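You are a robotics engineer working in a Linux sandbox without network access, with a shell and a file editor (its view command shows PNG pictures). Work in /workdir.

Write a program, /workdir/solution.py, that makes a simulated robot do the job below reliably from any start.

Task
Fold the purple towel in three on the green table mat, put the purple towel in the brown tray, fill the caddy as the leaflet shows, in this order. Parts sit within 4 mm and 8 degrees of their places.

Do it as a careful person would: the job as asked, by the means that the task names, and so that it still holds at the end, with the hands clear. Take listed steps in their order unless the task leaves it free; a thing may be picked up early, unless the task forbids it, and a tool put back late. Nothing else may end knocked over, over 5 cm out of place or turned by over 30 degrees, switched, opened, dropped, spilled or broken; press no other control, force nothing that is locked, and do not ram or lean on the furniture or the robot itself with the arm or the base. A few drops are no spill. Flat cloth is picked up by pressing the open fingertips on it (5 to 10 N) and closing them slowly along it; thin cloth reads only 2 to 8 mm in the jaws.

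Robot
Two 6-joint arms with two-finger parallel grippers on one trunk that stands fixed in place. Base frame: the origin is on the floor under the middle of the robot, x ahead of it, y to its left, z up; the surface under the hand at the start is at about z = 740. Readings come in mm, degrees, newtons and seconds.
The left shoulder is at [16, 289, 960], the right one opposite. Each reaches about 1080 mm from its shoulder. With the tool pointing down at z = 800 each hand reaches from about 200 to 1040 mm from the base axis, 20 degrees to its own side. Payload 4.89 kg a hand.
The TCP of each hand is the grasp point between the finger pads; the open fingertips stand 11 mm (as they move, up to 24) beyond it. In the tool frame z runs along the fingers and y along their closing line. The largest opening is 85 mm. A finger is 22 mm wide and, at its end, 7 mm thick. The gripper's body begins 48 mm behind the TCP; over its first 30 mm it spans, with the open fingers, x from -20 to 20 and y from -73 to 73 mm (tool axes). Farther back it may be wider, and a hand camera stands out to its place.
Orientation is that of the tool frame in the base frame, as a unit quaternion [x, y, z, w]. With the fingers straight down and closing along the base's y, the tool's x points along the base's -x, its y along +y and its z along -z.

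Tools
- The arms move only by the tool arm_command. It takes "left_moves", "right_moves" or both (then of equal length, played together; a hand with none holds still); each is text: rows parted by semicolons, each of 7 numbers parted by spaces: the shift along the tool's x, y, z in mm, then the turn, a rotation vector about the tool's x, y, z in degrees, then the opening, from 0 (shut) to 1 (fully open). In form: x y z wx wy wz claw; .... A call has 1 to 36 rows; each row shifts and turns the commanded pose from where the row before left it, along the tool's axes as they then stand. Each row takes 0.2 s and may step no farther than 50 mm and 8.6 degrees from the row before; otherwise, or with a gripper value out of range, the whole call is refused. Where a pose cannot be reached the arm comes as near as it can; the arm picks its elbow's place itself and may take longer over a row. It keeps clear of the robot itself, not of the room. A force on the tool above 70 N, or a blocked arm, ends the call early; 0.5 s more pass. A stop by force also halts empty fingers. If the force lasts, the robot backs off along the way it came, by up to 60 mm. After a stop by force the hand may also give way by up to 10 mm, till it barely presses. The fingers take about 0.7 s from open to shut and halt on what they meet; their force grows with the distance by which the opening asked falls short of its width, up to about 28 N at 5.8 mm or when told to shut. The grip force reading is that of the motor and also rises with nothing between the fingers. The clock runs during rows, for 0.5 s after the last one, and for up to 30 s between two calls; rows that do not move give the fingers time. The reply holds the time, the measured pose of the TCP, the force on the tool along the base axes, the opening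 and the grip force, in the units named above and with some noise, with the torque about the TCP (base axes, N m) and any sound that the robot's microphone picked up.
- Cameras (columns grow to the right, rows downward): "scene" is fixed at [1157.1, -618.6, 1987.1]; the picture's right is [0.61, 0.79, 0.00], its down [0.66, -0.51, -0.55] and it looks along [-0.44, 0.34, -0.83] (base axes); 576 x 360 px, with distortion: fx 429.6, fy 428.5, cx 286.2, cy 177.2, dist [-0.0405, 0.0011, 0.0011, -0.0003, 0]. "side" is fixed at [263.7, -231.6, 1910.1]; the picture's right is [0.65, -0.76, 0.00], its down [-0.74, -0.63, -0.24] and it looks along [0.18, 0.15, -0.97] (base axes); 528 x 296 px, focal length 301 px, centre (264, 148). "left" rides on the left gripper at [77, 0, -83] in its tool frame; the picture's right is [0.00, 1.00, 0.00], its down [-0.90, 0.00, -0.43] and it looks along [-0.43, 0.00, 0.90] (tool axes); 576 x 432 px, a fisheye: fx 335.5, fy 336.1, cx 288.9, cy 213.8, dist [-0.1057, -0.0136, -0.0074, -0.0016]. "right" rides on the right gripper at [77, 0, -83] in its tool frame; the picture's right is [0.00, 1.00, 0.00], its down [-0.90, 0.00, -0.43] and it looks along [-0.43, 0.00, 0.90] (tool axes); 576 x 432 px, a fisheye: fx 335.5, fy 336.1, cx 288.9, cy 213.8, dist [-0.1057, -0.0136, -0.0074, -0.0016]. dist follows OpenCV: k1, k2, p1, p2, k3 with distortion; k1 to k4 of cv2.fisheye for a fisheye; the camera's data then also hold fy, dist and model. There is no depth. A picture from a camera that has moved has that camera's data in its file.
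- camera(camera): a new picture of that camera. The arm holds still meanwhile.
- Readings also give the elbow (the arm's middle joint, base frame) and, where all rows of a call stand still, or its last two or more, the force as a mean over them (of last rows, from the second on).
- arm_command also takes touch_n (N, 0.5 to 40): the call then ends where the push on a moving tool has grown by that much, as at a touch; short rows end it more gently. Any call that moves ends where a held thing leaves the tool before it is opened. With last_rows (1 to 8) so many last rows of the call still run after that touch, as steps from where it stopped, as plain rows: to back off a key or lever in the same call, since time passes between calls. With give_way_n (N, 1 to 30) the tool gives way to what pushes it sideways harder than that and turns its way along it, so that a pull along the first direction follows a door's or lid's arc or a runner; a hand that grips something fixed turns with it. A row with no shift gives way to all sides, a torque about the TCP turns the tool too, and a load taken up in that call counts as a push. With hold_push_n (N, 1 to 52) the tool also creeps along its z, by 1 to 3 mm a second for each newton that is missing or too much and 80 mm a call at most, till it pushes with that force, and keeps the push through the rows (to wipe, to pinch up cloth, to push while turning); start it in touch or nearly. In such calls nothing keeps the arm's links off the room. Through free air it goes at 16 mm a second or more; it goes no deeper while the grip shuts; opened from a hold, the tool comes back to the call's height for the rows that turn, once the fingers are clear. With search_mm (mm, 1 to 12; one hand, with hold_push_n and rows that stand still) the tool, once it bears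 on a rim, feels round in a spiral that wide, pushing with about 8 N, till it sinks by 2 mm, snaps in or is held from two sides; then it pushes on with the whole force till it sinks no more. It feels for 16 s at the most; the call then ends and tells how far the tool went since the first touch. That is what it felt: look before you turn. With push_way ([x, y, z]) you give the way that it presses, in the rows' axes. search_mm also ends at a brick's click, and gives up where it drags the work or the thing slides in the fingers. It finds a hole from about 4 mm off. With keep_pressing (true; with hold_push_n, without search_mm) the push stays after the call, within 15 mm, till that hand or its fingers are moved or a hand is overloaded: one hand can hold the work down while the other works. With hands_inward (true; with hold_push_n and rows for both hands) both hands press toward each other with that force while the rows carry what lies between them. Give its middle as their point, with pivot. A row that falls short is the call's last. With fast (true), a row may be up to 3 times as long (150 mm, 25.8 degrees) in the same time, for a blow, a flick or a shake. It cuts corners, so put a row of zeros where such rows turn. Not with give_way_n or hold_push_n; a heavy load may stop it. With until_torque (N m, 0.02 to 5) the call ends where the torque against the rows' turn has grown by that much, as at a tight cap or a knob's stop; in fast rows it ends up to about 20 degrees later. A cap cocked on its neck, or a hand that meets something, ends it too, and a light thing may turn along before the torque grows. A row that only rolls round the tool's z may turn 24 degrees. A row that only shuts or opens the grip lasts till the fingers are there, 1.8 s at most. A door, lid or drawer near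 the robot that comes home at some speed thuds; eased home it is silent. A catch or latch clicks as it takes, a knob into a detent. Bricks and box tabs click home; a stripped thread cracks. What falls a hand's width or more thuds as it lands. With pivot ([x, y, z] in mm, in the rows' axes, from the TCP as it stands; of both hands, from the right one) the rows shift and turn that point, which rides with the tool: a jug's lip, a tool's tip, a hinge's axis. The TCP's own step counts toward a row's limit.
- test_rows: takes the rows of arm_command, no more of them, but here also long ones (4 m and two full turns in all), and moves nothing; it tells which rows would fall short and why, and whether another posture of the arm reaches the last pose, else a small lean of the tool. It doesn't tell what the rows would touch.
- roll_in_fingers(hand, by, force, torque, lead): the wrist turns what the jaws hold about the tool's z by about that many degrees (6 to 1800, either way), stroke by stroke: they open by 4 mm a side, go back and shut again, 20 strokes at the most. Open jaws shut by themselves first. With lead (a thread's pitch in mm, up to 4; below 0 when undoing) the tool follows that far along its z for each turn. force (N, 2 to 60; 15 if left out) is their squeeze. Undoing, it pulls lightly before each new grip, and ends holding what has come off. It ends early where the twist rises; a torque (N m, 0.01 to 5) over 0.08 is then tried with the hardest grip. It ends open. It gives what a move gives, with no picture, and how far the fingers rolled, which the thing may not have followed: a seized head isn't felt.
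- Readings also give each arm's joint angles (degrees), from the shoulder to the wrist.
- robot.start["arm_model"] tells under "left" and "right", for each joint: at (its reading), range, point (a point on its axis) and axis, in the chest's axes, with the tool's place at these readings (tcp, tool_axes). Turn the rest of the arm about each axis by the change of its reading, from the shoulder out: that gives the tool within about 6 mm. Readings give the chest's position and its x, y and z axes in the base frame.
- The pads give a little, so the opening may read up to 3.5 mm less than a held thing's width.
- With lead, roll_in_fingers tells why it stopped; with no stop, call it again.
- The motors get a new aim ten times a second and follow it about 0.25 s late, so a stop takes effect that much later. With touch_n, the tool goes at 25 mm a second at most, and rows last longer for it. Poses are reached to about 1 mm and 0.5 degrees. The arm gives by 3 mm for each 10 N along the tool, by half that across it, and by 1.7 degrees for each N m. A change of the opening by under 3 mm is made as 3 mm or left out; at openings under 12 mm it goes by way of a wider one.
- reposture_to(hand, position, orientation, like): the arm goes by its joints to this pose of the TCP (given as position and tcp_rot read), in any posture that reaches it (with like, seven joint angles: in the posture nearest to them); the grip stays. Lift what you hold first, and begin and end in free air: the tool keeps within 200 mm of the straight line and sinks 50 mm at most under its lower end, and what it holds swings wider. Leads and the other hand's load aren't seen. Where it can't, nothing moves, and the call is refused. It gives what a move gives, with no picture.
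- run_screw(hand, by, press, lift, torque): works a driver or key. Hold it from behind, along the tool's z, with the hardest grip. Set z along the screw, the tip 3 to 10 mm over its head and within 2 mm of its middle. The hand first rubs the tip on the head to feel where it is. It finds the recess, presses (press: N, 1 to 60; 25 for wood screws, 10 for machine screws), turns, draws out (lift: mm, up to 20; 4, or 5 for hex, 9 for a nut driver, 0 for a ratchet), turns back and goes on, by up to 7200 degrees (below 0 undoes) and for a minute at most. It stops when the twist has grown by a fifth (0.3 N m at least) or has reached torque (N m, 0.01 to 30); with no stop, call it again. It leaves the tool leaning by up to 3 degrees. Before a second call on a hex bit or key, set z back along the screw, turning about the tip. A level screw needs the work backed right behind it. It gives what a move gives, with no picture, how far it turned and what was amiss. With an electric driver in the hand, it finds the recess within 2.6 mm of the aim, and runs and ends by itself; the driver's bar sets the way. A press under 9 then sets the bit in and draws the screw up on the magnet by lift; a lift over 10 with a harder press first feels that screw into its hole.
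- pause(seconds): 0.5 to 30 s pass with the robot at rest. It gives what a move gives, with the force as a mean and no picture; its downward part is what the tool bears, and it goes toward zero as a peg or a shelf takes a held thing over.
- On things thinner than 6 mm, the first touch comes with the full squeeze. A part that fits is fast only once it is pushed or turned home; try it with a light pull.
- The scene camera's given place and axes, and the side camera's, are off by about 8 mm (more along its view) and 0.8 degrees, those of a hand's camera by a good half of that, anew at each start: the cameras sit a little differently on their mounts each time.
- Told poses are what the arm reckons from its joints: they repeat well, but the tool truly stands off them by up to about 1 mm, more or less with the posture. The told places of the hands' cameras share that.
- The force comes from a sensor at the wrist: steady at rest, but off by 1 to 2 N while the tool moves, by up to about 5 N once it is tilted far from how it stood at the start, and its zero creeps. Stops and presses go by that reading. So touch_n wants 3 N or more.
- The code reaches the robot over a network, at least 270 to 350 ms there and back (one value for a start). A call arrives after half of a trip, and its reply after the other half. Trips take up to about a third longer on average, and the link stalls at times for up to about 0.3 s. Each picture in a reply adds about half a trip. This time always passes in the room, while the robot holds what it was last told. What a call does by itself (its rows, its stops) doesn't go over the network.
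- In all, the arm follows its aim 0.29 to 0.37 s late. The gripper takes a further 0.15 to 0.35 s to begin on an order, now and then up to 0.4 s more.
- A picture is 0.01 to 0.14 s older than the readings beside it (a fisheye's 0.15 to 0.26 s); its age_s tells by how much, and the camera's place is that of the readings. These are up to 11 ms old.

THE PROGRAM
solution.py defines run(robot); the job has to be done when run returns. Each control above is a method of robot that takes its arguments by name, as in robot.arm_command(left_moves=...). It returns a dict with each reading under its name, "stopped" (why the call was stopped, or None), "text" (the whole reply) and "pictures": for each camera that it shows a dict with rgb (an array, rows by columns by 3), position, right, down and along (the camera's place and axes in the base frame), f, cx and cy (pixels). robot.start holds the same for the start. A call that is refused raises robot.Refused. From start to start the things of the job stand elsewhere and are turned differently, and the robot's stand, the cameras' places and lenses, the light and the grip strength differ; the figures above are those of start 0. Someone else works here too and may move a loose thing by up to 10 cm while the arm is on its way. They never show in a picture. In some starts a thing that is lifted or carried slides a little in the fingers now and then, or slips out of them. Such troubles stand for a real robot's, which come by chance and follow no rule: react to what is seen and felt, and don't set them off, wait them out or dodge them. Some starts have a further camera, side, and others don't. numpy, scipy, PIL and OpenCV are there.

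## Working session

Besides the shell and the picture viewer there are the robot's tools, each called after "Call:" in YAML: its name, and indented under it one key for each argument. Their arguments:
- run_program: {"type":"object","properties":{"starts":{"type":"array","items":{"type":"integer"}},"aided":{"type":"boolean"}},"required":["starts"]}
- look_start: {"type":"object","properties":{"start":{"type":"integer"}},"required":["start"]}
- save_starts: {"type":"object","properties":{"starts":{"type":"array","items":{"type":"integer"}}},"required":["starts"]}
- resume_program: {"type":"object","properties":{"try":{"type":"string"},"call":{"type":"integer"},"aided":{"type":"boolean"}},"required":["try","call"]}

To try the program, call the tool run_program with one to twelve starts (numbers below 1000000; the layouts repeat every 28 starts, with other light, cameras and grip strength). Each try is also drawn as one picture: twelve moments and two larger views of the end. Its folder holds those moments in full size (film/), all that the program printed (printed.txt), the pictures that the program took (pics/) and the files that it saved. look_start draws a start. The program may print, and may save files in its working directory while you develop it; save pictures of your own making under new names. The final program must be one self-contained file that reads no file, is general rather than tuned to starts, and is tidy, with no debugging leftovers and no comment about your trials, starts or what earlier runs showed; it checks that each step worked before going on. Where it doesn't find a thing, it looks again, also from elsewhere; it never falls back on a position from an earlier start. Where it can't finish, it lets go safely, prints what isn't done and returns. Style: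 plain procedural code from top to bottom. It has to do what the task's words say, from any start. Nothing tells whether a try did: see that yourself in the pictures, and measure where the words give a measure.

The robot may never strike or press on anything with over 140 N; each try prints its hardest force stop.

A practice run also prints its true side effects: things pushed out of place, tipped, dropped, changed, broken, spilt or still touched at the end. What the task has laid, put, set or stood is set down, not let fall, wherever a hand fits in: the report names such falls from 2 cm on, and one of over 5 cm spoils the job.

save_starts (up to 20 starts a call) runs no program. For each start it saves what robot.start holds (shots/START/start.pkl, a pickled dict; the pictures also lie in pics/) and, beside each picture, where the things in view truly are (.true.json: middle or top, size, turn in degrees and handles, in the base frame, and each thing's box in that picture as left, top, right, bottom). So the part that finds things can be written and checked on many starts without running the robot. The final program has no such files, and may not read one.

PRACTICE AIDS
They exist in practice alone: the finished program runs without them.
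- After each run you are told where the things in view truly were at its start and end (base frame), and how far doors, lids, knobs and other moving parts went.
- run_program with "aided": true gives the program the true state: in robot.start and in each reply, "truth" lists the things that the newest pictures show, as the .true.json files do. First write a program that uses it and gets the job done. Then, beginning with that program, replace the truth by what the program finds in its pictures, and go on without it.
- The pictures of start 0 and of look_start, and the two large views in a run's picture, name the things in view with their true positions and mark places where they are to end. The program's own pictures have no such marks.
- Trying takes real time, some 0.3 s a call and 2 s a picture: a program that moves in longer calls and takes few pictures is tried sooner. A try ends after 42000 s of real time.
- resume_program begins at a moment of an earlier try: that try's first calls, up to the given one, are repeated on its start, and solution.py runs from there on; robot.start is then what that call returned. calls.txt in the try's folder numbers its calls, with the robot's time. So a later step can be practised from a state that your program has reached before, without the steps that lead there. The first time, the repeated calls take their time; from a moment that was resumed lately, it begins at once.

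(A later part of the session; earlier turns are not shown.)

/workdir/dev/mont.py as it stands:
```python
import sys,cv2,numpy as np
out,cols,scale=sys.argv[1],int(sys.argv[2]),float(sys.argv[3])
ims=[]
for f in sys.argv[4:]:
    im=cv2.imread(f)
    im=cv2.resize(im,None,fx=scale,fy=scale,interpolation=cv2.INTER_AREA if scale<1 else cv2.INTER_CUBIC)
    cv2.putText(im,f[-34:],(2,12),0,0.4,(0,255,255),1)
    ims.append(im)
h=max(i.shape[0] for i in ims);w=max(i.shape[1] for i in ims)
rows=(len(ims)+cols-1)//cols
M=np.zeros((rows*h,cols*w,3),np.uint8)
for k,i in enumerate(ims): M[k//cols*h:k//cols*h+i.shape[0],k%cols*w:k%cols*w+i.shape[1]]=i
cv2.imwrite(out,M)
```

View /tmp/m.jpg

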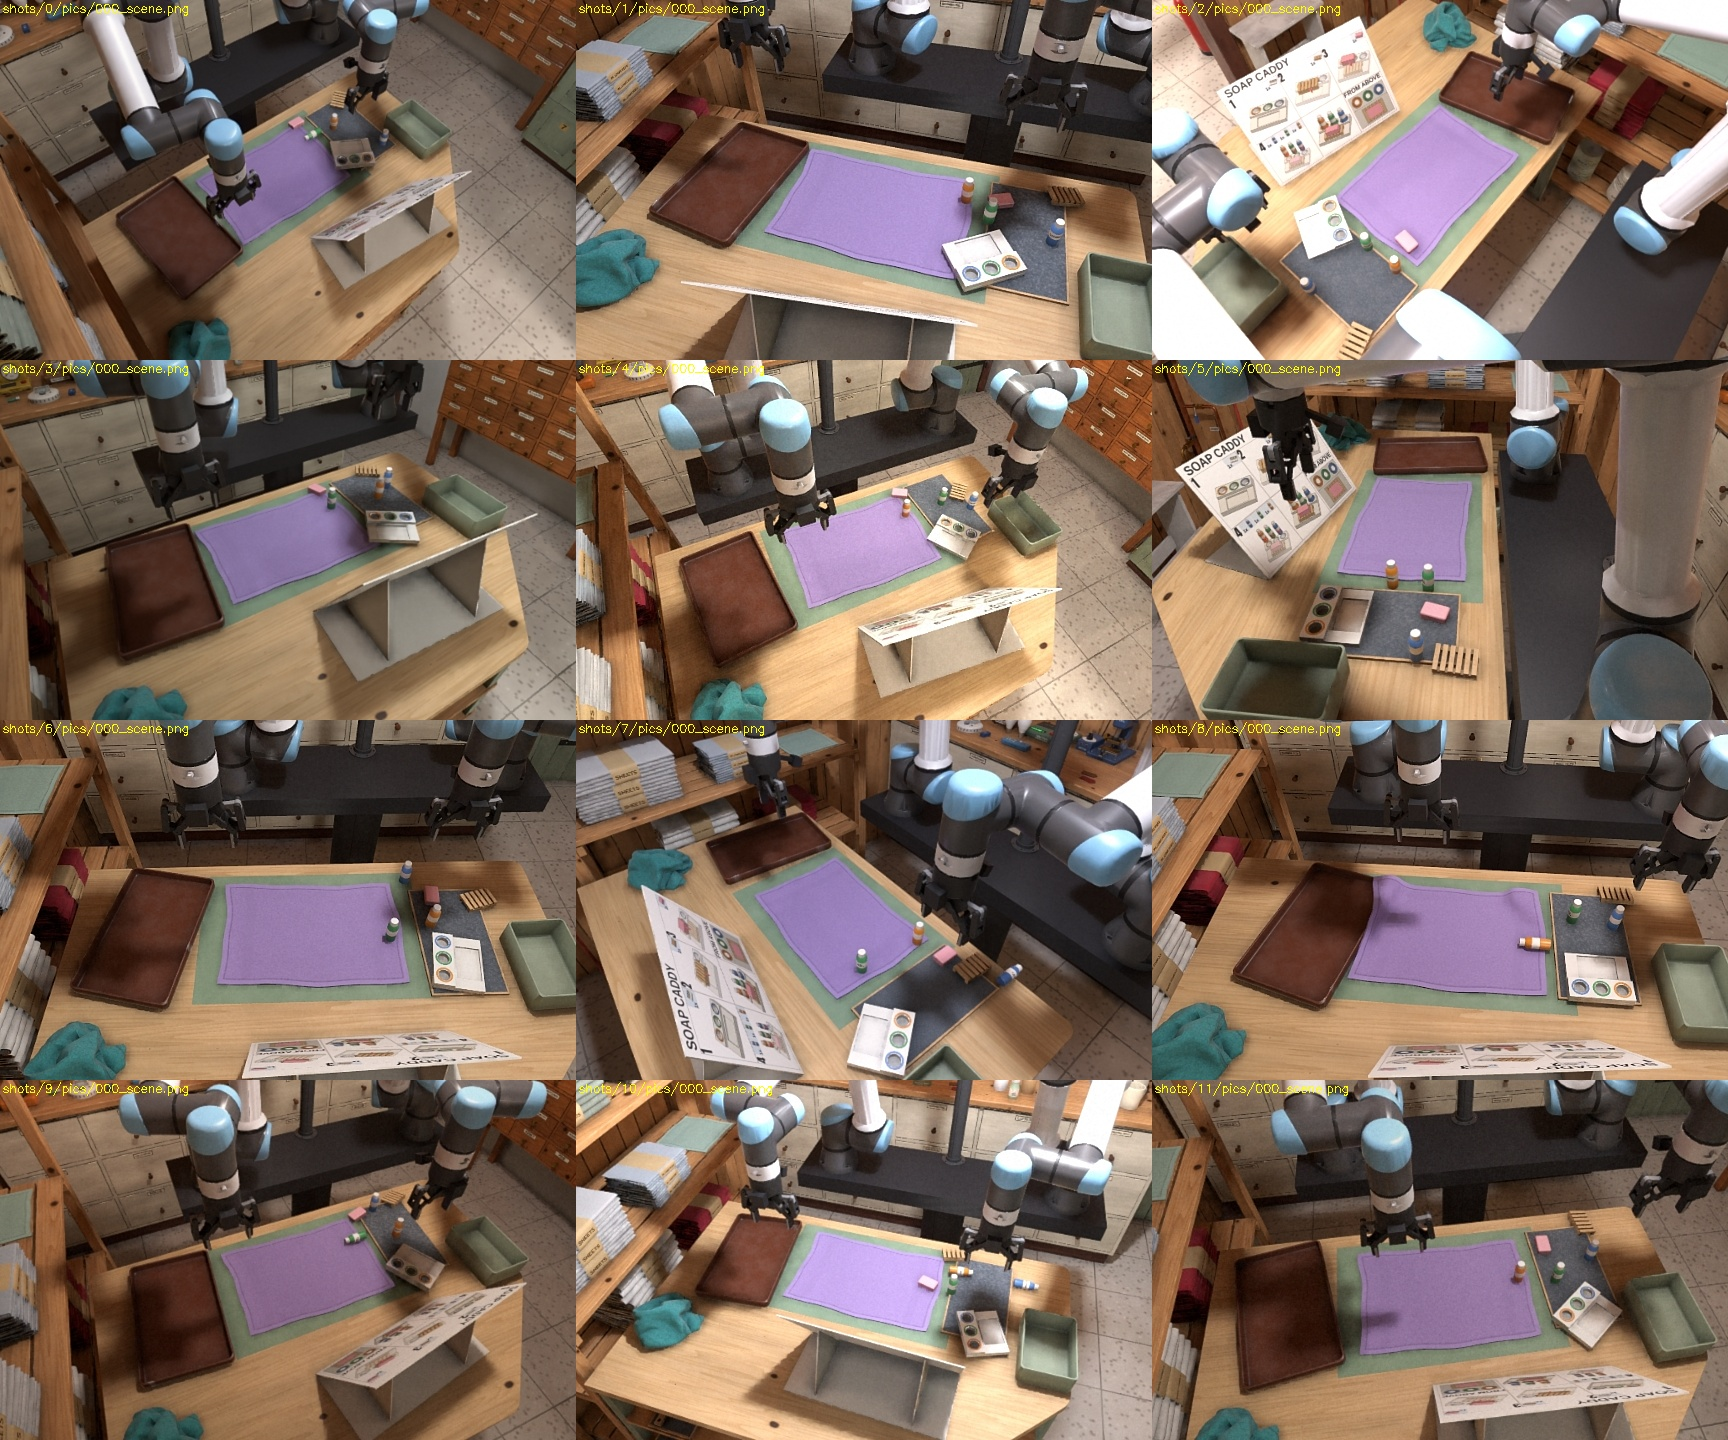

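```bash
cd /workdir; python3 dev/mont.py /tmp/m.jpg 4 0.9 shots/{12..27}/pics/000_scene.png
cat > dev/summ2.py <<'E'
import json,glob,pickle,sys
for s in range(28):
    T={}
    for f in glob.glob(f'shots/{s}/pics/*.true.json'):
        for t in json.load(open(f))['things']: T[t['name']]=t
    d=pickle.load(open(f'shots/{s}/start.pkl','rb'))
    m=T['green table mat']['top']
    def f(n):
        if n not in T: return '--'
        t=T[n];c=t['centre']
        return '%d,%d,%d y%d t%d'%(c[0]-m[0],c[1]-m[1],c[2]-740,t.get('yaw',0),t.get('tilt',0))
    print(s,'S' if 'side' in d['pictures'] else '-','mat %d %d %d'%tuple(m),T['green table mat']['yaw'],'|'.join(k+' '+f(n) for k,n in dict(tw='purple towel',tr='brown tray',bd='caddy board',cad='white soap caddy',dr='slatted drainer',so='pink soap',O='small orange bottle',G='small green bottle',B='small blue bottle',lf='leaflet',bx='green linen box').items()), set(T)-{'purple towel','brown tray','tray','caddy board','white soap caddy','slatted drainer','pink soap','small orange bottle','small green bottle','small blue bottle','leaflet','green linen box','green table mat','teal t-shirt'} or '')
E
python3 dev/summ2.py
```

```text
0 S mat 505 -160 740 -90.0 tw 0,1,3 y0 t0|tr -12,-368,14 y-85 t0|bd -1,349,4 y-89 t0|cad 87,278,19 y-120 t0|dr -136,411,16 y-54 t0|so -145,208,14 y-88 t6|O -48,306,44 y104 t0|G -65,219,17 y-4 t83|B 115,401,44 y-75 t0|lf 368,151,133 y-97 t0|bx 155,530,35 y-90 t0 
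1 S mat 605 -260 740 -90.0 tw 0,1,3 y0 t0|tr 7,-369,14 y-99 t0|bd -4,351,4 y-89 t0|cad 92,263,19 y-57 t0|dr -146,435,16 y110 t10|so -86,287,17 y114 t0|O -78,206,41 y-73 t1|G -25,264,44 y-53 t0|B 0,406,44 y93 t0|lf --|bx 155,530,35 y-90 t0 
2 S mat 605 -160 740 -90.0 tw 0,1,3 y0 t0|tr -3,-384,14 y-79 t0|bd -28,342,4 y-90 t0|cad 105,296,19 y154 t0|dr -161,448,14 y-74 t8|so -88,189,15 y-8 t1|O -114,258,44 y84 t0|G -19,260,44 y-100 t0|B 8,427,44 y24 t0|lf --|bx 145,532,35 y-89 t0 
3 S mat 505 -260 740 -90.0 tw 0,1,3 y0 t0|tr -6,-363,14 y-95 t0|bd -15,345,4 y-90 t0|cad 119,280,19 y58 t0|dr -152,404,16 y-124 t0|so -147,194,14 y-165 t5|O -24,348,44 y-113 t0|G -56,188,41 y-1 t1|B -55,407,44 y-90 t0|lf 361,134,133 y-93 t0|bx 161,521,35 y-90 t0 
4 S mat 455 -110 740 -90.0 tw 0,1,3 y0 t0|tr 12,-401,14 y-85 t0|bd -21,344,4 y-88 t0|cad 101,291,19 y33 t0|dr -65,422,16 y-46 t0|so -144,222,16 y-124 t3|O -54,196,41 y-176 t2|G -48,338,44 y-164 t0|B 11,423,44 y79 t0|lf 371,74,133 y-97 t0|bx 155,530,35 y-90 t0 
5 S mat 405 -210 740 -90.0 tw 0,1,3 y0 t0|tr -9,-381,14 y-82 t0|bd 14,353,4 y-90 t0|cad 106,352,19 y-90 t0|dr -137,437,13 y175 t11|so -89,329,17 y-14 t0|O 14,243,36 y157 t0|G -67,250,36 y112 t0|B -63,432,44 y63 t0|lf 340,25,133 y-105 t0|bx 155,530,35 y-90 t0 
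6 S mat 605 -210 740 -90.0 tw 0,1,3 y0 t0|tr -3,-404,14 y-103 t0|bd 33,351,4 y-91 t0|cad 110,334,19 y169 t0|dr -76,437,16 y-74 t0|so -94,319,17 y172 t0|O -9,299,44 y-74 t0|G 27,191,41 y-116 t1|B -160,260,36 y-146 t0|lf --|bx 128,534,35 y-88 t0 
7 S mat 555 -160 740 -90.0 tw 0,1,3 y0 t0|tr -10,-414,14 y-96 t0|bd -15,345,4 y-90 t0|cad 133,359,19 y37 t0|dr -160,356,16 y-4 t0|so -133,290,17 y0 t0|O -116,207,41 y-119 t1|G 53,186,41 y111 t1|B -220,427,13 y88 t90|lf --|bx 155,530,35 y-90 t0 
8 S mat 555 -160 740 -90.0 tw -1,1,6 y0 t0|tr 10,-323,14 y-105 t0|bd 2,332,4 y-91 t0|cad 103,329,19 y-91 t0|dr -152,412,13 y-91 t11|so -104,187,9 y-134 t0|O 20,195,18 y-3 t90|G -62,291,44 y1 t0|B -51,388,44 y-136 t0|lf --|bx 133,533,35 y-89 t0 
9 S mat 505 -260 740 -90.0 tw 0,1,3 y0 t0|tr 1,-387,14 y-94 t0|bd -14,338,4 y-94 t0|cad 118,304,19 y-151 t0|dr -168,410,15 y-64 t10|so -144,251,16 y-79 t13|O -20,326,44 y16 t0|G -52,192,17 y-16 t91|B -150,316,44 y-67 t0|lf 361,111,133 y-80 t0|bx 155,530,35 y-90 t0 
10 S mat 555 -160 740 -90.0 tw 0,1,3 y0 t0|tr 24,-382,14 y-84 t0|bd -15,345,4 y-90 t0|cad 119,366,19 y-159 t0|dr -169,248,13 y-77 t11|so -21,187,15 y73 t0|O -94,275,21 y4 t90|G -12,260,44 y-172 t0|B -100,475,13 y0 t90|lf 341,116,133 y-92 t0|bx 138,536,35 y-90 t0 
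11 S mat 555 -160 740 -90.0 tw 0,1,3 y0 t0|tr -4,-405,14 y-80 t0|bd -15,345,4 y-90 t0|cad 119,341,19 y127 t0|dr -175,427,13 y5 t11|so -109,290,17 y-4 t0|O -16,198,41 y-50 t2|G 3,294,44 y-10 t0|B -55,407,44 y-90 t0|lf 341,143,133 y-92 t0|bx 159,525,35 y-89 t0 
12 S mat 555 -110 740 -90.0 tw 0,1,3 y0 t0|tr 7,-360,14 y-86 t0|bd -15,345,4 y-90 t0|cad 140,324,19 y-88 t8|dr -179,399,15 y36 t8|so 4,314,17 y165 t0|O -71,192,41 y-62 t1|G 7,198,41 y-98 t2|B 13,423,44 y-35 t0|lf 367,167,133 y-75 t0|bx 155,530,35 y-90 t0 
13 S mat 505 -210 740 -90.0 tw 0,1,3 y0 t0|tr 4,-381,14 y-78 t0|bd -30,349,4 y-88 t0|cad 130,347,19 y-2 t6|dr -153,433,16 y73 t0|so -29,271,17 y-98 t0|O -85,189,41 y119 t1|G 41,196,17 y180 t91|B -177,257,44 y87 t0|lf 371,85,133 y-94 t0|bx 155,530,35 y-90 t0 
14 S mat 405 -160 740 -90.0 tw 0,1,3 y0 t0|tr 18,-396,14 y-83 t0|bd 3,344,4 y-92 t0|cad 95,342,19 y-92 t0|dr -102,420,16 y24 t0|so -76,277,17 y-121 t0|O 26,188,41 y-104 t1|G -65,209,41 y-60 t1|B -8,407,44 y175 t0|lf 349,158,133 y-71 t0|bx 155,530,35 y-90 t0 
15 S mat 405 -160 740 -90.0 tw 0,0,3 y0 t0|tr -1,-369,14 y-82 t0|bd -15,345,4 y-90 t0|cad 77,345,19 y-90 t0|dr -156,404,16 y-72 t0|so -87,293,17 y83 t0|O 57,243,22 y-78 t74|G -47,355,44 y97 t0|B -55,407,44 y-90 t0|lf 347,115,133 y-76 t0|bx 154,531,35 y-92 t0 
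16 S mat 555 -110 740 -90.0 tw 0,1,3 y0 t0|tr -15,-398,14 y-94 t0|bd -15,345,4 y-90 t0|cad 92,262,19 y-85 t0|dr -150,396,16 y102 t0|so -133,290,17 y0 t0|O -15,262,44 y-107 t0|G -142,208,41 y20 t3|B 49,373,44 y-64 t0|lf 357,167,133 y-90 t0|bx 79,534,35 y-87 t0 
17 S mat 555 -60 740 -90.0 tw 0,1,3 y0 t0|tr -3,-355,14 y-86 t0|bd -15,345,4 y-90 t0|cad 112,316,19 y-71 t0|dr -167,350,16 y-68 t0|so -100,190,15 y-31 t1|O -60,361,44 y-54 t0|G -5,214,41 y-134 t1|B -26,477,13 y-179 t90|lf --|bx 156,526,35 y-91 t0 
18 S mat 455 -110 740 -90.0 tw 0,1,3 y0 t0|tr 2,-381,14 y-77 t0|bd -11,351,4 y-89 t0|cad 65,305,19 y-121 t0|dr -130,388,16 y-89 t0|so -134,197,15 y-82 t0|O -63,358,44 y36 t0|G -98,307,44 y-171 t0|B -67,486,13 y-179 t90|lf 350,162,133 y-87 t0|bx 155,530,35 y-90 t0 
19 S mat 605 -210 740 -90.0 tw 0,1,3 y0 t0|tr --|bd -15,345,4 y-90 t0|cad 144,308,19 y-109 t6|dr -129,430,16 y71 t0|so -59,340,17 y-27 t0|O 16,211,41 y153 t0|G -136,284,44 y39 t0|B -206,348,13 y-90 t90|lf --|bx 132,523,35 y-90 t0 
20 S mat 505 -210 740 -90.0 tw 0,1,3 y0 t0|tr 19,-405,14 y-96 t0|bd -15,345,4 y-90 t0|cad 92,246,19 y174 t3|dr -148,410,16 y3 t0|so -133,290,17 y0 t0|O -126,194,41 y141 t1|G -19,288,44 y-18 t0|B 80,400,44 y51 t0|lf 368,85,133 y-77 t0|bx 164,524,35 y-92 t0 
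21 S mat 555 -160 740 -90.0 tw 0,1,3 y0 t0|tr 13,-397,14 y-76 t0|bd -15,345,4 y-90 t0|cad 140,324,19 y159 t0|dr -133,385,16 y-90 t0|so 15,188,15 y-143 t1|O -125,187,41 y-56 t2|G -89,308,44 y159 t0|B -62,373,44 y127 t0|lf --|bx 155,530,35 y-90 t0 
22 S mat 555 -110 740 -90.0 tw 0,1,3 y0 t0|tr -9,-418,14 y-95 t0|bd -15,345,4 y-90 t0|cad 77,345,19 y-90 t0|dr -134,436,16 y124 t10|so -118,230,16 y109 t3|O -31,187,41 y-38 t0|G -34,281,44 y78 t0|B -23,373,44 y-118 t0|lf 362,82,133 y-87 t0|bx 151,530,35 y-95 t0 
23 S mat 555 -210 740 -90.0 tw -1,1,7 y0 t0|tr 5,-304,14 y-105 t0|bd -9,345,4 y-89 t0|cad 120,308,19 y34 t0|dr -177,376,13 y120 t11|so -99,191,9 y-171 t0|O -84,331,44 y65 t0|G -6,214,17 y1 t84|B -33,403,44 y-108 t0|lf 373,135,133 y-82 t0|bx 155,530,35 y-90 t0 
24 S mat 555 -110 740 -90.0 tw 0,1,3 y0 t0|tr 0,-424,14 y-90 t0|bd 32,321,4 y-90 t0|cad 120,249,19 y95 t0|dr -111,371,16 y-47 t0|so 4,260,17 y-58 t0|O -10,193,41 y148 t1|G -138,186,41 y-10 t1|B -30,447,36 y104 t0|lf --|bx 123,512,35 y-95 t0 
25 S mat 405 -160 740 -90.0 tw 0,1,3 y0 t0|tr -10,-386,14 y-90 t0|bd -15,345,4 y-90 t0|cad 124,292,19 y176 t0|dr -159,428,15 y-46 t10|so -104,316,17 y107 t0|O -134,180,41 y-100 t1|G -20,274,44 y-162 t0|B -27,402,44 y129 t0|lf 346,22,133 y-86 t0|bx 150,524,35 y-90 t0 
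26 S mat 455 -260 740 -90.0 tw 0,1,3 y0 t0|tr 4,-405,14 y-104 t0|bd -15,345,4 y-90 t0|cad 102,271,19 y-86 t0|dr -99,426,16 y17 t0|so -104,202,15 y-148 t0|O 0,213,41 y-158 t0|G -130,270,44 y-95 t0|B 70,392,44 y57 t0|lf --|bx -- 
27 S mat 405 -110 740 -90.0 tw 0,1,3 y0 t0|tr -4,-367,14 y-89 t0|bd -15,345,4 y-90 t0|cad 85,301,19 y-141 t0|dr -149,390,16 y-122 t0|so -64,350,17 y100 t0|O -76,199,41 y148 t1|G -44,272,44 y-72 t0|B -55,407,44 y-90 t0|lf 356,181,133 y-72 t0|bx 142,534,35 y-88 t0 
```

View /tmp/m.jpg

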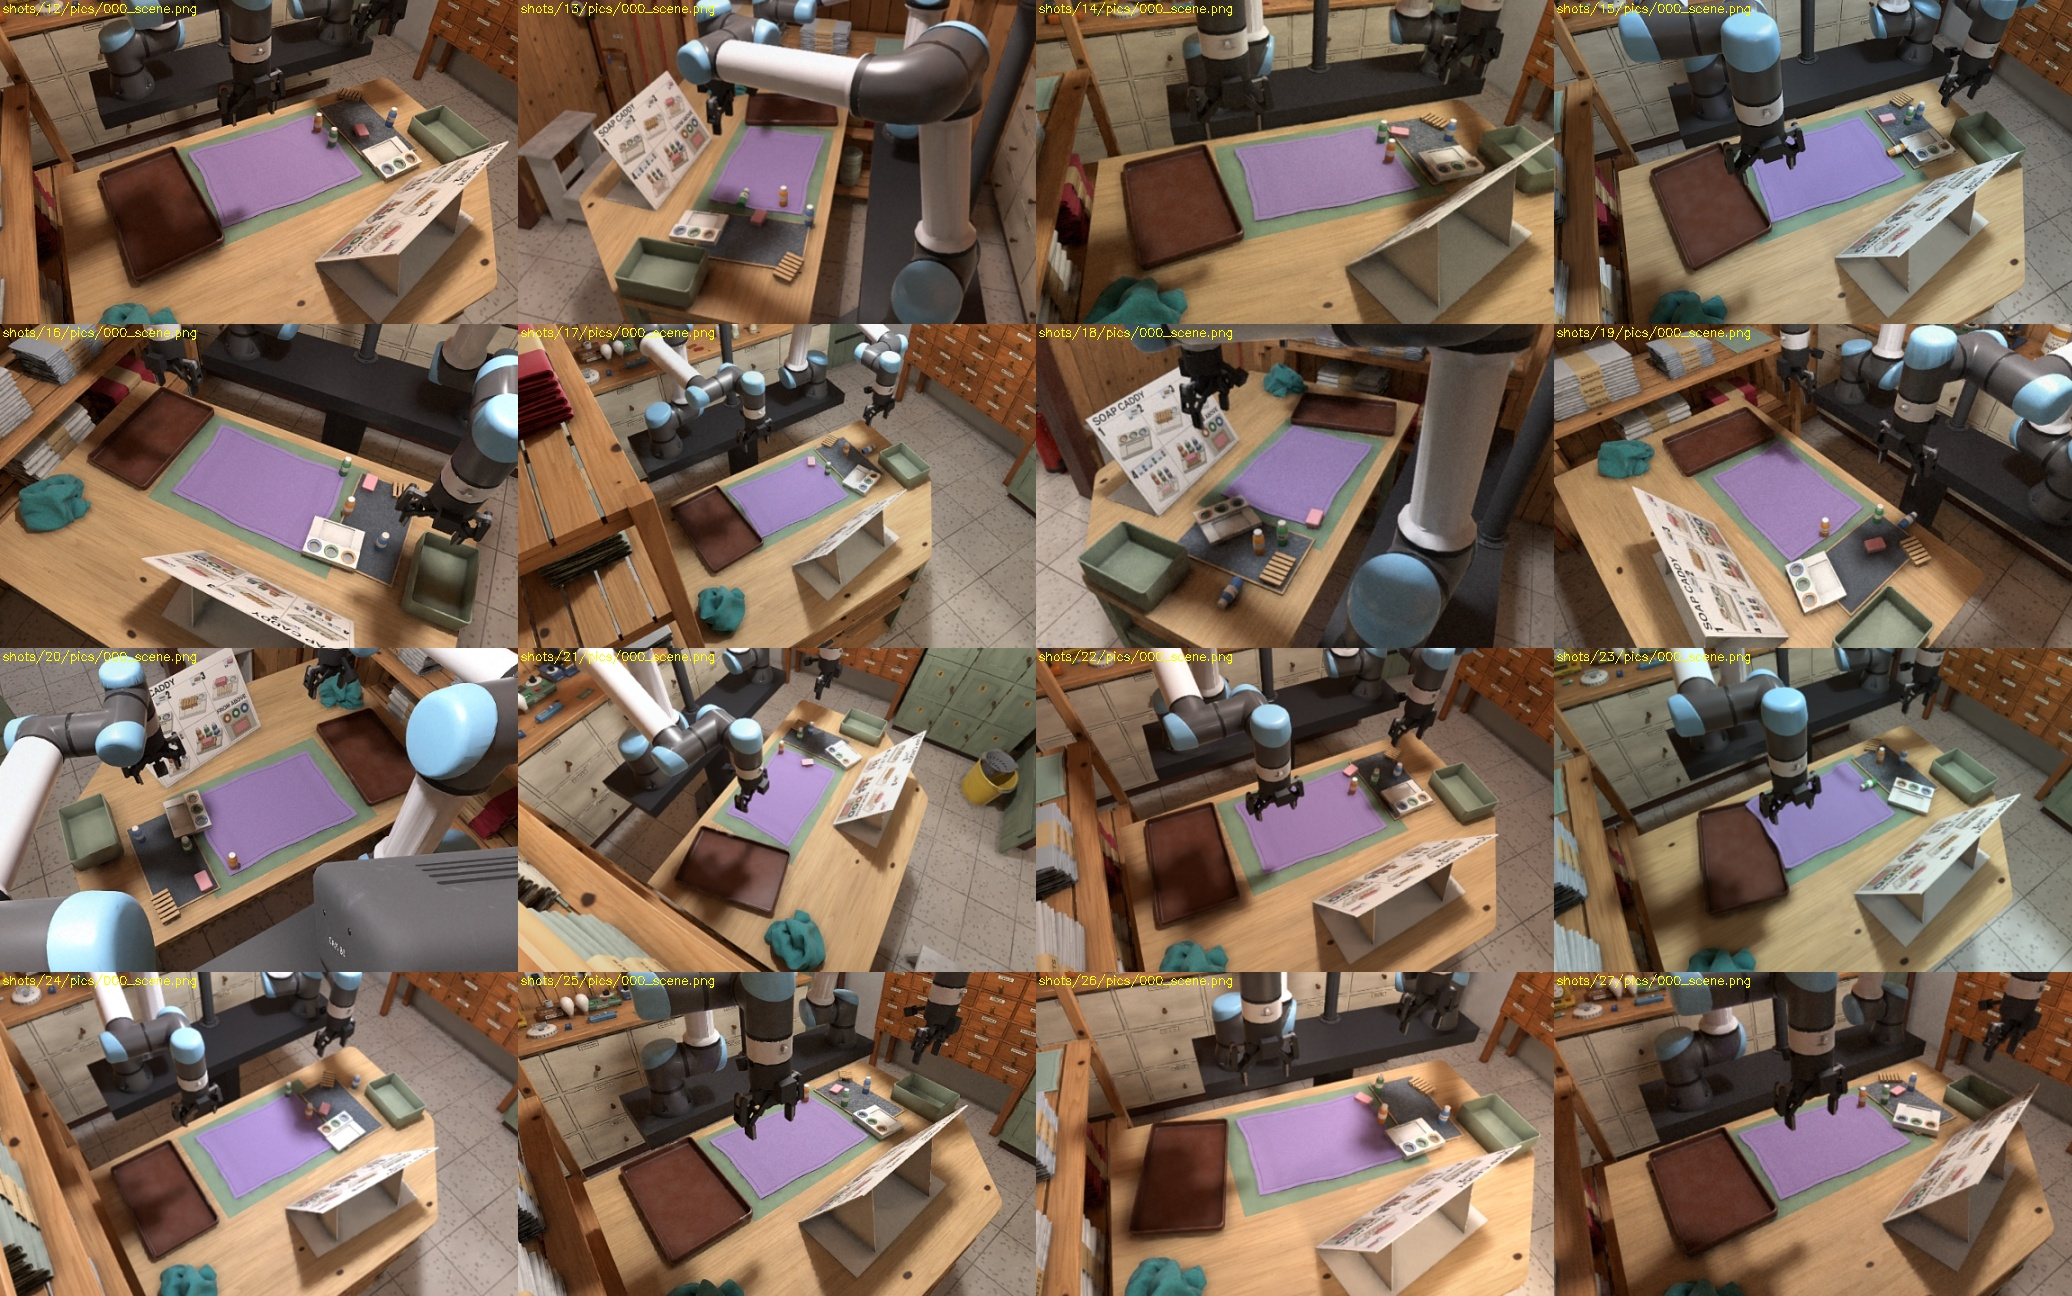

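```bash
cd /workdir; cat > dev/lib0.py <<'E'
import time
import numpy as np, cv2
from scipy.spatial.transform import Rotation as Rot

S = {}
def note(r):
    S['r'] = r
    return r
def pose(h):
    r = S['r']
    return np.array(r[h+'_position'], float), Rot.from_quat(r[h+'_tcp_rot']).as_matrix()
def rz(a): return Rot.from_euler('z', a, degrees=True).as_matrix()
def ry(a): return Rot.from_euler('y', a, degrees=True).as_matrix()
def rx(a): return Rot.from_euler('x', a, degrees=True).as_matrix()
D0 = np.diag([-1., 1, -1])
def down(yaw=0, tilt=0):
    "tilt>0: fingers point ahead (away from camera side)"
    return rz(yaw) @ ry(-tilt) @ D0
def begin(robot):
    S['robot'] = robot
    note(robot.start)
    S['claw'] = {h: (robot.start[h+'_width']/85 if robot.start[h+'_gripper_force'] < 5 else 0) for h in ('left', 'right')}
    S['claw'] = {h: min(1, max(0, v)) for h, v in S['claw'].items()}
def rows_of(h, path):
    p, R = pose(h); out = []
    for q, Q, c in path:
        d = R.T @ (q-p); w = Rot.from_matrix(R.T @ Q).as_rotvec(degrees=True)
        out.append(' '.join('%.3f' % v for v in (*d, *w, c)))
        p, R = q, Q
    return ';'.join(out)
def play(paths, **kw):
    n = len(next(iter(paths.values())))
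    for i in range(0, n, 36):
        t = time.time()
        r = note(S['robot'].arm_command(**{h+'_moves': rows_of(h, P[i:i+36]) for h, P in paths.items()}, **kw))
        for h, P in paths.items(): S['claw'][h] = P[min(n, i+36)-1][2]
        print('t=%.1f' % r['time_s'], [(h, r[h+'_position'], r[h+'_wrist_force'], r[h+'_width']) for h in paths], r['stopped'], list(r.get('pictures', {})))
        if r['stopped']: break
    return r
def go(step=45, turn=8, **kw):
    "go(left=[(p,R,claw),...], right=[...])"
    W = {h: kw.pop(h) for h in ('left', 'right') if h in kw}
    cur = {h: (*pose(h), S['claw'][h]) for h in W}
    paths = {h: [] for h in W}
    for k in range(len(next(iter(W.values())))):
        n = 1; tg = {}
        for h in W:
            w = list(W[h][k])+[None]*3
            p, R, c = cur[h]
            tg[h] = (p if w[0] is None else np.array(w[0], float), R if w[1] is None else w[1], c if w[2] is None else w[2])
            n = max(n, int(np.ceil(np.linalg.norm(tg[h][0]-p)/step)), int(np.ceil(np.degrees(Rot.from_matrix(R.T@tg[h][1]).magnitude())/turn)), w[3] or 1)
        for h in W:
            p, R, c = cur[h]; q, Q, e = tg[h]; v = Rot.from_matrix(R.T@Q).as_rotvec()
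            paths[h] += [(p+(q-p)*s, R@Rot.from_rotvec(v*s).as_matrix(), c+(e-c)*s) for s in np.arange(1, n+1)/n]
            cur[h] = tg[h]
    return play(paths, **kw)
def cam(name):
    r = S['robot'].camera(camera=name)
    S['last'] = r
    for t in r.get('truth', []): S.setdefault('T', {})[t['name']] = t
    return r['pictures'][name]
E
cat > dev/e1.py <<'E'
def run(robot):
    begin(robot)
    print([a for a in dir(robot) if not a.startswith('_')])
    print(robot.start.keys())
    r=go(left=[((640,10,1030),down(-7,45),1)])
    print(r['text']); print(r.keys())
    cam('left')
    print(S['last']['text'], S['last'].keys())
    go(left=[((730,-100,950),down(-7,40),1)])
    cam('left')
    go(left=[((520,150,1050),down(0,-20),1)])
    cam('left')
    go(left=[((620,118,880),down(0,-15),1)])
    cam('left')
    go(left=[((400,250,880),down(0,-15),1),((400,250,820),)])
    cam('left')
    go(left=[((400,250,880),),((430,50,880),down(0,-15),1),((430,50,850),)])
    cam('left')
    go(right=[((540,-380,1150),down(0,-20),1)])
    cam('right')
E
cat dev/lib0.py dev/e1.py > solution.py
```

```text
(no output)
```

Call:
run_program:
  starts: [0]
  aided: true

```text
start 0: the program ran to its end; ended at 20 s after 14 calls; force stops 0; side effects: none; picture: runs/003_start0/film.png
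truly, at the start (base frame, mm): purple towel middle [505.0, -159.0, 743.0], its own corners [[349.0, -383.0, 744.0], [647.0, -386.0, 743.0], [655.0, 56.0, 745.0], [357.0, 59.0, 742.0]], 100% lying open; green table mat top [505.0, -160.0, 740.0], turned -90.0 degrees; tray top [493.0, -528.0, 745.0], turned -85.0 degrees; white soap caddy middle [592.0, 118.0, 759.0], turned -120.0 degrees; slatted drainer middle [369.0, 251.0, 756.0], turned -54.0 degrees; pink soap middle [360.0, 48.0, 754.0], turned -88.0 degrees; small orange bottle middle [457.0, 146.0, 784.0], turned 104.0 degrees; small green bottle middle [440.0, 59.0, 757.0], turned -4.0 degrees; small blue bottle middle [620.0, 241.0, 784.0], turned -75.0 degrees; caddy board middle [504.0, 189.0, 744.0], turned -89.0 degrees; brown tray middle [493.0, -528.0, 754.0], turned -85.0 degrees; leaflet middle [873.0, -9.0, 873.0], turned -97.0 degrees; green linen box middle [660.0, 370.0, 775.0], turned -90.0 degrees; teal t-shirt middle [840.0, -663.0, 770.0], its own corners (two of the hem, then the upper outer ends) [[786.0, -679.0, 741.0], [798.0, -617.0, 741.0], [822.0, -567.0, 741.0], [885.0, -681.0, 741.0]], the middle of its top edge [828.0, -612.0, 773.0], 21% lying open
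truly, at the end (base frame, mm): purple towel middle [505.0, -159.0, 743.0], its own corners [[349.0, -383.0, 744.0], [647.0, -386.0, 743.0], [655.0, 56.0, 745.0], [357.0, 59.0, 742.0]], 100% lying open; green table mat top [505.0, -160.0, 740.0], turned -90.0 degrees; tray top [493.0, -528.0, 745.0], turned -85.0 degrees; white soap caddy middle [592.0, 118.0, 759.0], turned -120.0 degrees; slatted drainer middle [369.0, 251.0, 756.0], turned -54.0 degrees; pink soap middle [360.0, 48.0, 754.0], turned -88.0 degrees; small orange bottle middle [457.0, 146.0, 784.0], turned 104.0 degrees; small green bottle middle [440.0, 59.0, 757.0], turned -4.0 degrees; small blue bottle middle [620.0, 241.0, 784.0], turned -75.0 degrees; caddy board middle [504.0, 189.0, 744.0], turned -89.0 degrees; green linen box middle [660.0, 370.0, 775.0], turned -90.0 degrees; brown tray middle [493.0, -528.0, 754.0], turned -85.0 degrees; leaflet middle [873.0, -9.0, 873.0], turned -97.0 degrees
['Refused', 'start']
dict_keys(['stopped', 'text', 'time_s', 'left_position', 'left_tcp_rot', 'left_wrist_force', 'left_ft_torque', 'left_width', 'left_gripper_force', 'left_joint angles', 'left_elbow', 'right_position', 'right_tcp_rot', 'right_wrist_force', 'right_ft_torque', 'right_width', 'right_gripper_force', 'right_joint angles', 'right_elbow', 'chest position', 'chest axes', 'truth', 'pictures', 'arm_model'])
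t=2.2 [('left', [640.0, 10.4, 1029.9], [-0.1, 1.1, 0.4], 85.2)] None []
time_s: 2.2
left_position: [640.0, 10.4, 1029.9]
left_tcp_rot: [0.056, 0.923, -0.025, 0.381]
left_wrist_force: [-0.1, 1.1, 0.4]
left_ft_torque: [-0.07, 0.0, -0.12]
left_width: 85.2
left_gripper_force: 0.0
left_joint angles: [29.7, 21.1, 0.0, 103.6, 167.3, 105.6, 16.6]
left_elbow: [189.1, 337.9, 1356.9]
right_position: [658.8, -391.7, 1023.0]
right_tcp_rot: [-0.001, 1.0, -0.002, 0.0]
right_wrist_force: [0.2, 0.0, 0.0]
right_ft_torque: [0.01, 0.02, -0.01]
right_width: 85.2
right_gripper_force: 0.1
right_joint angles: [-10.1, 14.5, 0.0, 91.2, 105.8, 90.2, -10.3]
right_elbow: [165.8, -432.1, 1371.0]
left joints allow a turn about the tool's z of: [190.0, -150.0]
chest position: [-0.1, -0.0, 960.0]
chest axes: [[1.0, 0.0, -0.0001], [0.0, 1.0, 0.0], [0.0001, 0.0, 1.0]]
dict_keys(['stopped', 'text', 'time_s', 'left_position', 'left_tcp_rot', 'left_wrist_force', 'left_ft_torque', 'left_width', 'left_gripper_force', 'left_joint angles', 'left_elbow', 'right_position', 'right_tcp_rot', 'right_wrist_force', 'right_ft_torque', 'right_width', 'right_gripper_force', 'right_joint angles', 'right_elbow', "left joints allow a turn about the tool's z of", 'chest position', 'chest axes', 'truth', 'pictures'])
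taken dict_keys(['stopped', 'text', 'taken', 'truth', 'pictures'])
t=4.7 [('left', [729.7, -100.0, 950.4], [-0.8, 1.0, 0.4], 85.2)] None []
t=8.0 [('left', [520.3, 149.1, 1049.3], [0.4, 0.2, -0.2], 85.2)] None []
t=10.6 [('left', [618.8, 118.0, 879.4], [0.5, 0.2, 0.2], 85.2)] None []
t=13.7 [('left', [400.5, 250.6, 818.3], [0.3, -0.1, 0.2], 85.2)] None []
t=16.9 [('left', [430.1, 50.0, 851.4], [0.6, 0.2, -0.1], 85.2)] None []
t=19.3 [('right', [539.8, -380.6, 1149.9], [-0.2, 0.1, -0.5], 85.2)] None []
```

```bash
cd /workdir; ls runs/003_start0 runs/003_start0/*/; cat runs/003_start0/calls.txt | cut -c1-200; python3 dev/mont.py /tmp/m.jpg 3 1.2 $(ls runs/003_start0/pics/*.png | grep -v 000_)
```

```text
runs/003_start0:
calls.txt
film
film.png
pics
printed.txt
solution.py

runs/003_start0/film/:
00_0s.png
01_0s.png
02_5s.png
03_5s.png
04_5s.png
05_11s.png
06_11s.png
07_17s.png
08_17s.png
09_17s.png
10_20s.png
11_20s.png

runs/003_start0/pics/:
000_left.json
000_left.png
000_right.json
000_right.png
000_scene.json
000_scene.png
000_side.json
000_side.png
002_left.json
002_left.png
004_left.json
004_left.png
007_left.json
007_left.png
010_left.json
010_left.png
012_left.json
012_left.png
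015_left.json
015_left.png
017_right.json
017_right.png
1 2.2 s arm_command
2 2.6 s camera
3 4.7 s arm_command
4 5.0 s camera
5 8.0 s arm_command
6 8.3 s camera
7 10.6 s arm_command
8 10.9 s camera
9 13.7 s arm_command
10 14.1 s camera
11 16.9 s arm_command
12 17.3 s camera
13 19.3 s arm_command
14 19.8 s camera
```

View /tmp/m.jpg

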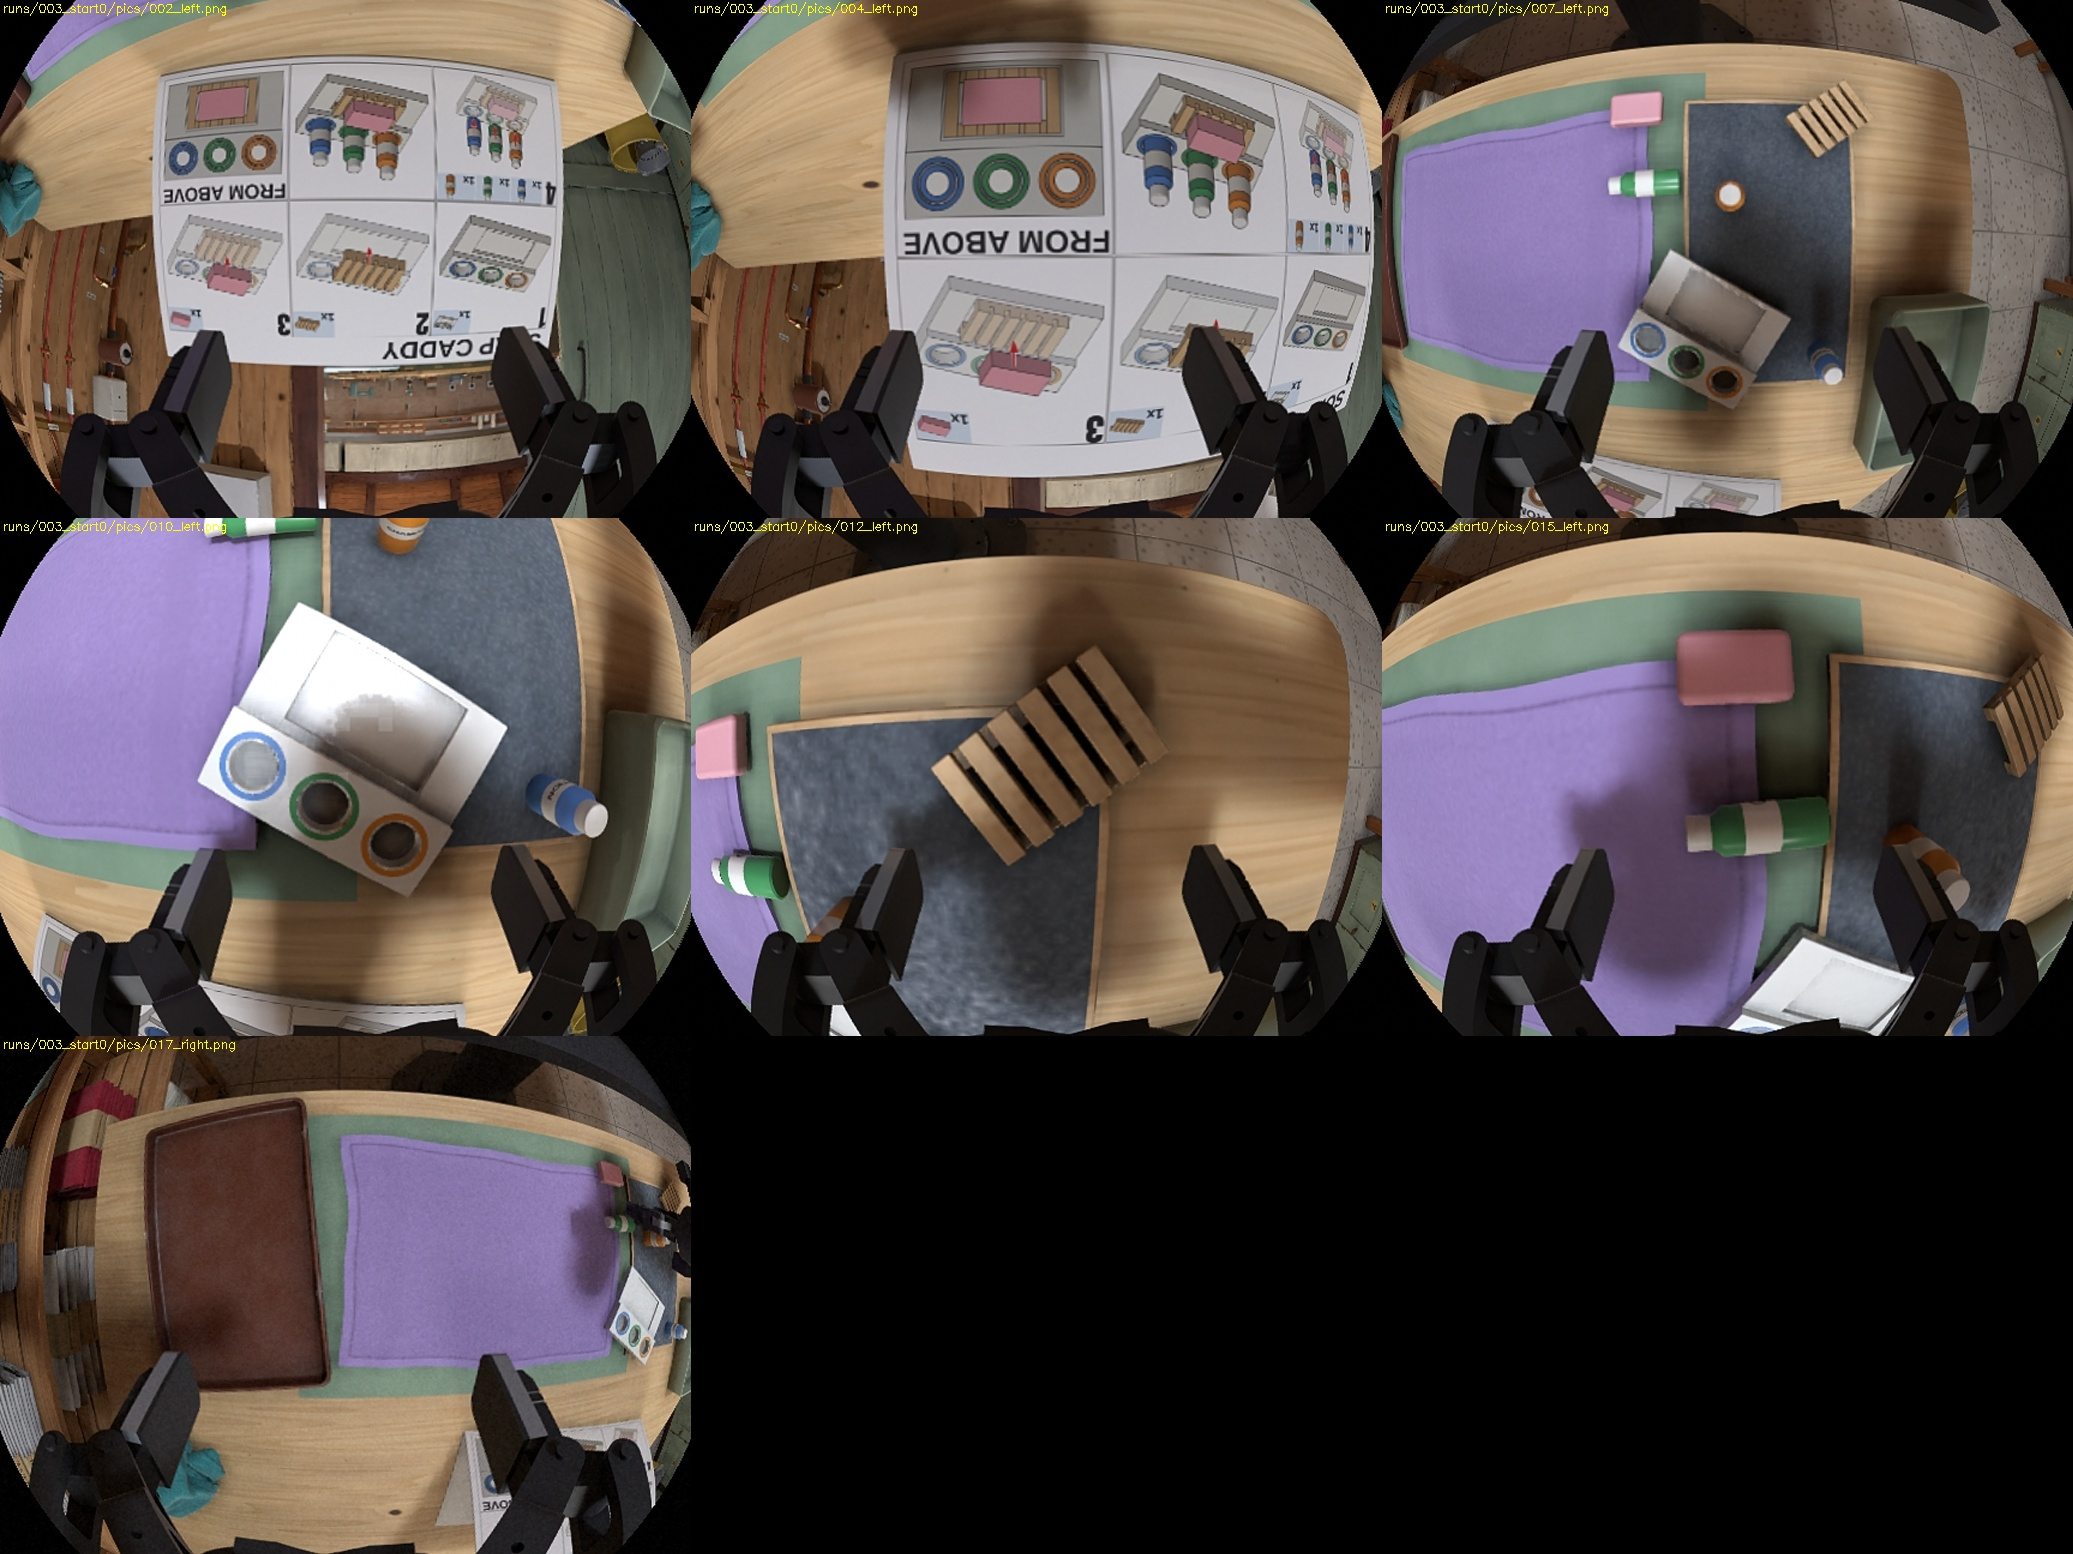

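```bash
cd /workdir; python3 -c "
import cv2,numpy as np
a=cv2.imread('runs/003_start0/pics/004_left.png')[20:400,150:576][::-1,::-1]
b=cv2.imread('runs/003_start0/pics/010_left.png')[50:335,150:440]
a=cv2.resize(a,None,fx=2.25,fy=2.25,interpolation=cv2.INTER_CUBIC);b=cv2.resize(b,None,fx=3,fy=3,interpolation=cv2.INTER_CUBIC)
cv2.imwrite('/tmp/m.jpg',np.hstack([a,b]))"; pip list 2>/dev/null
```

```text
(no output)
```

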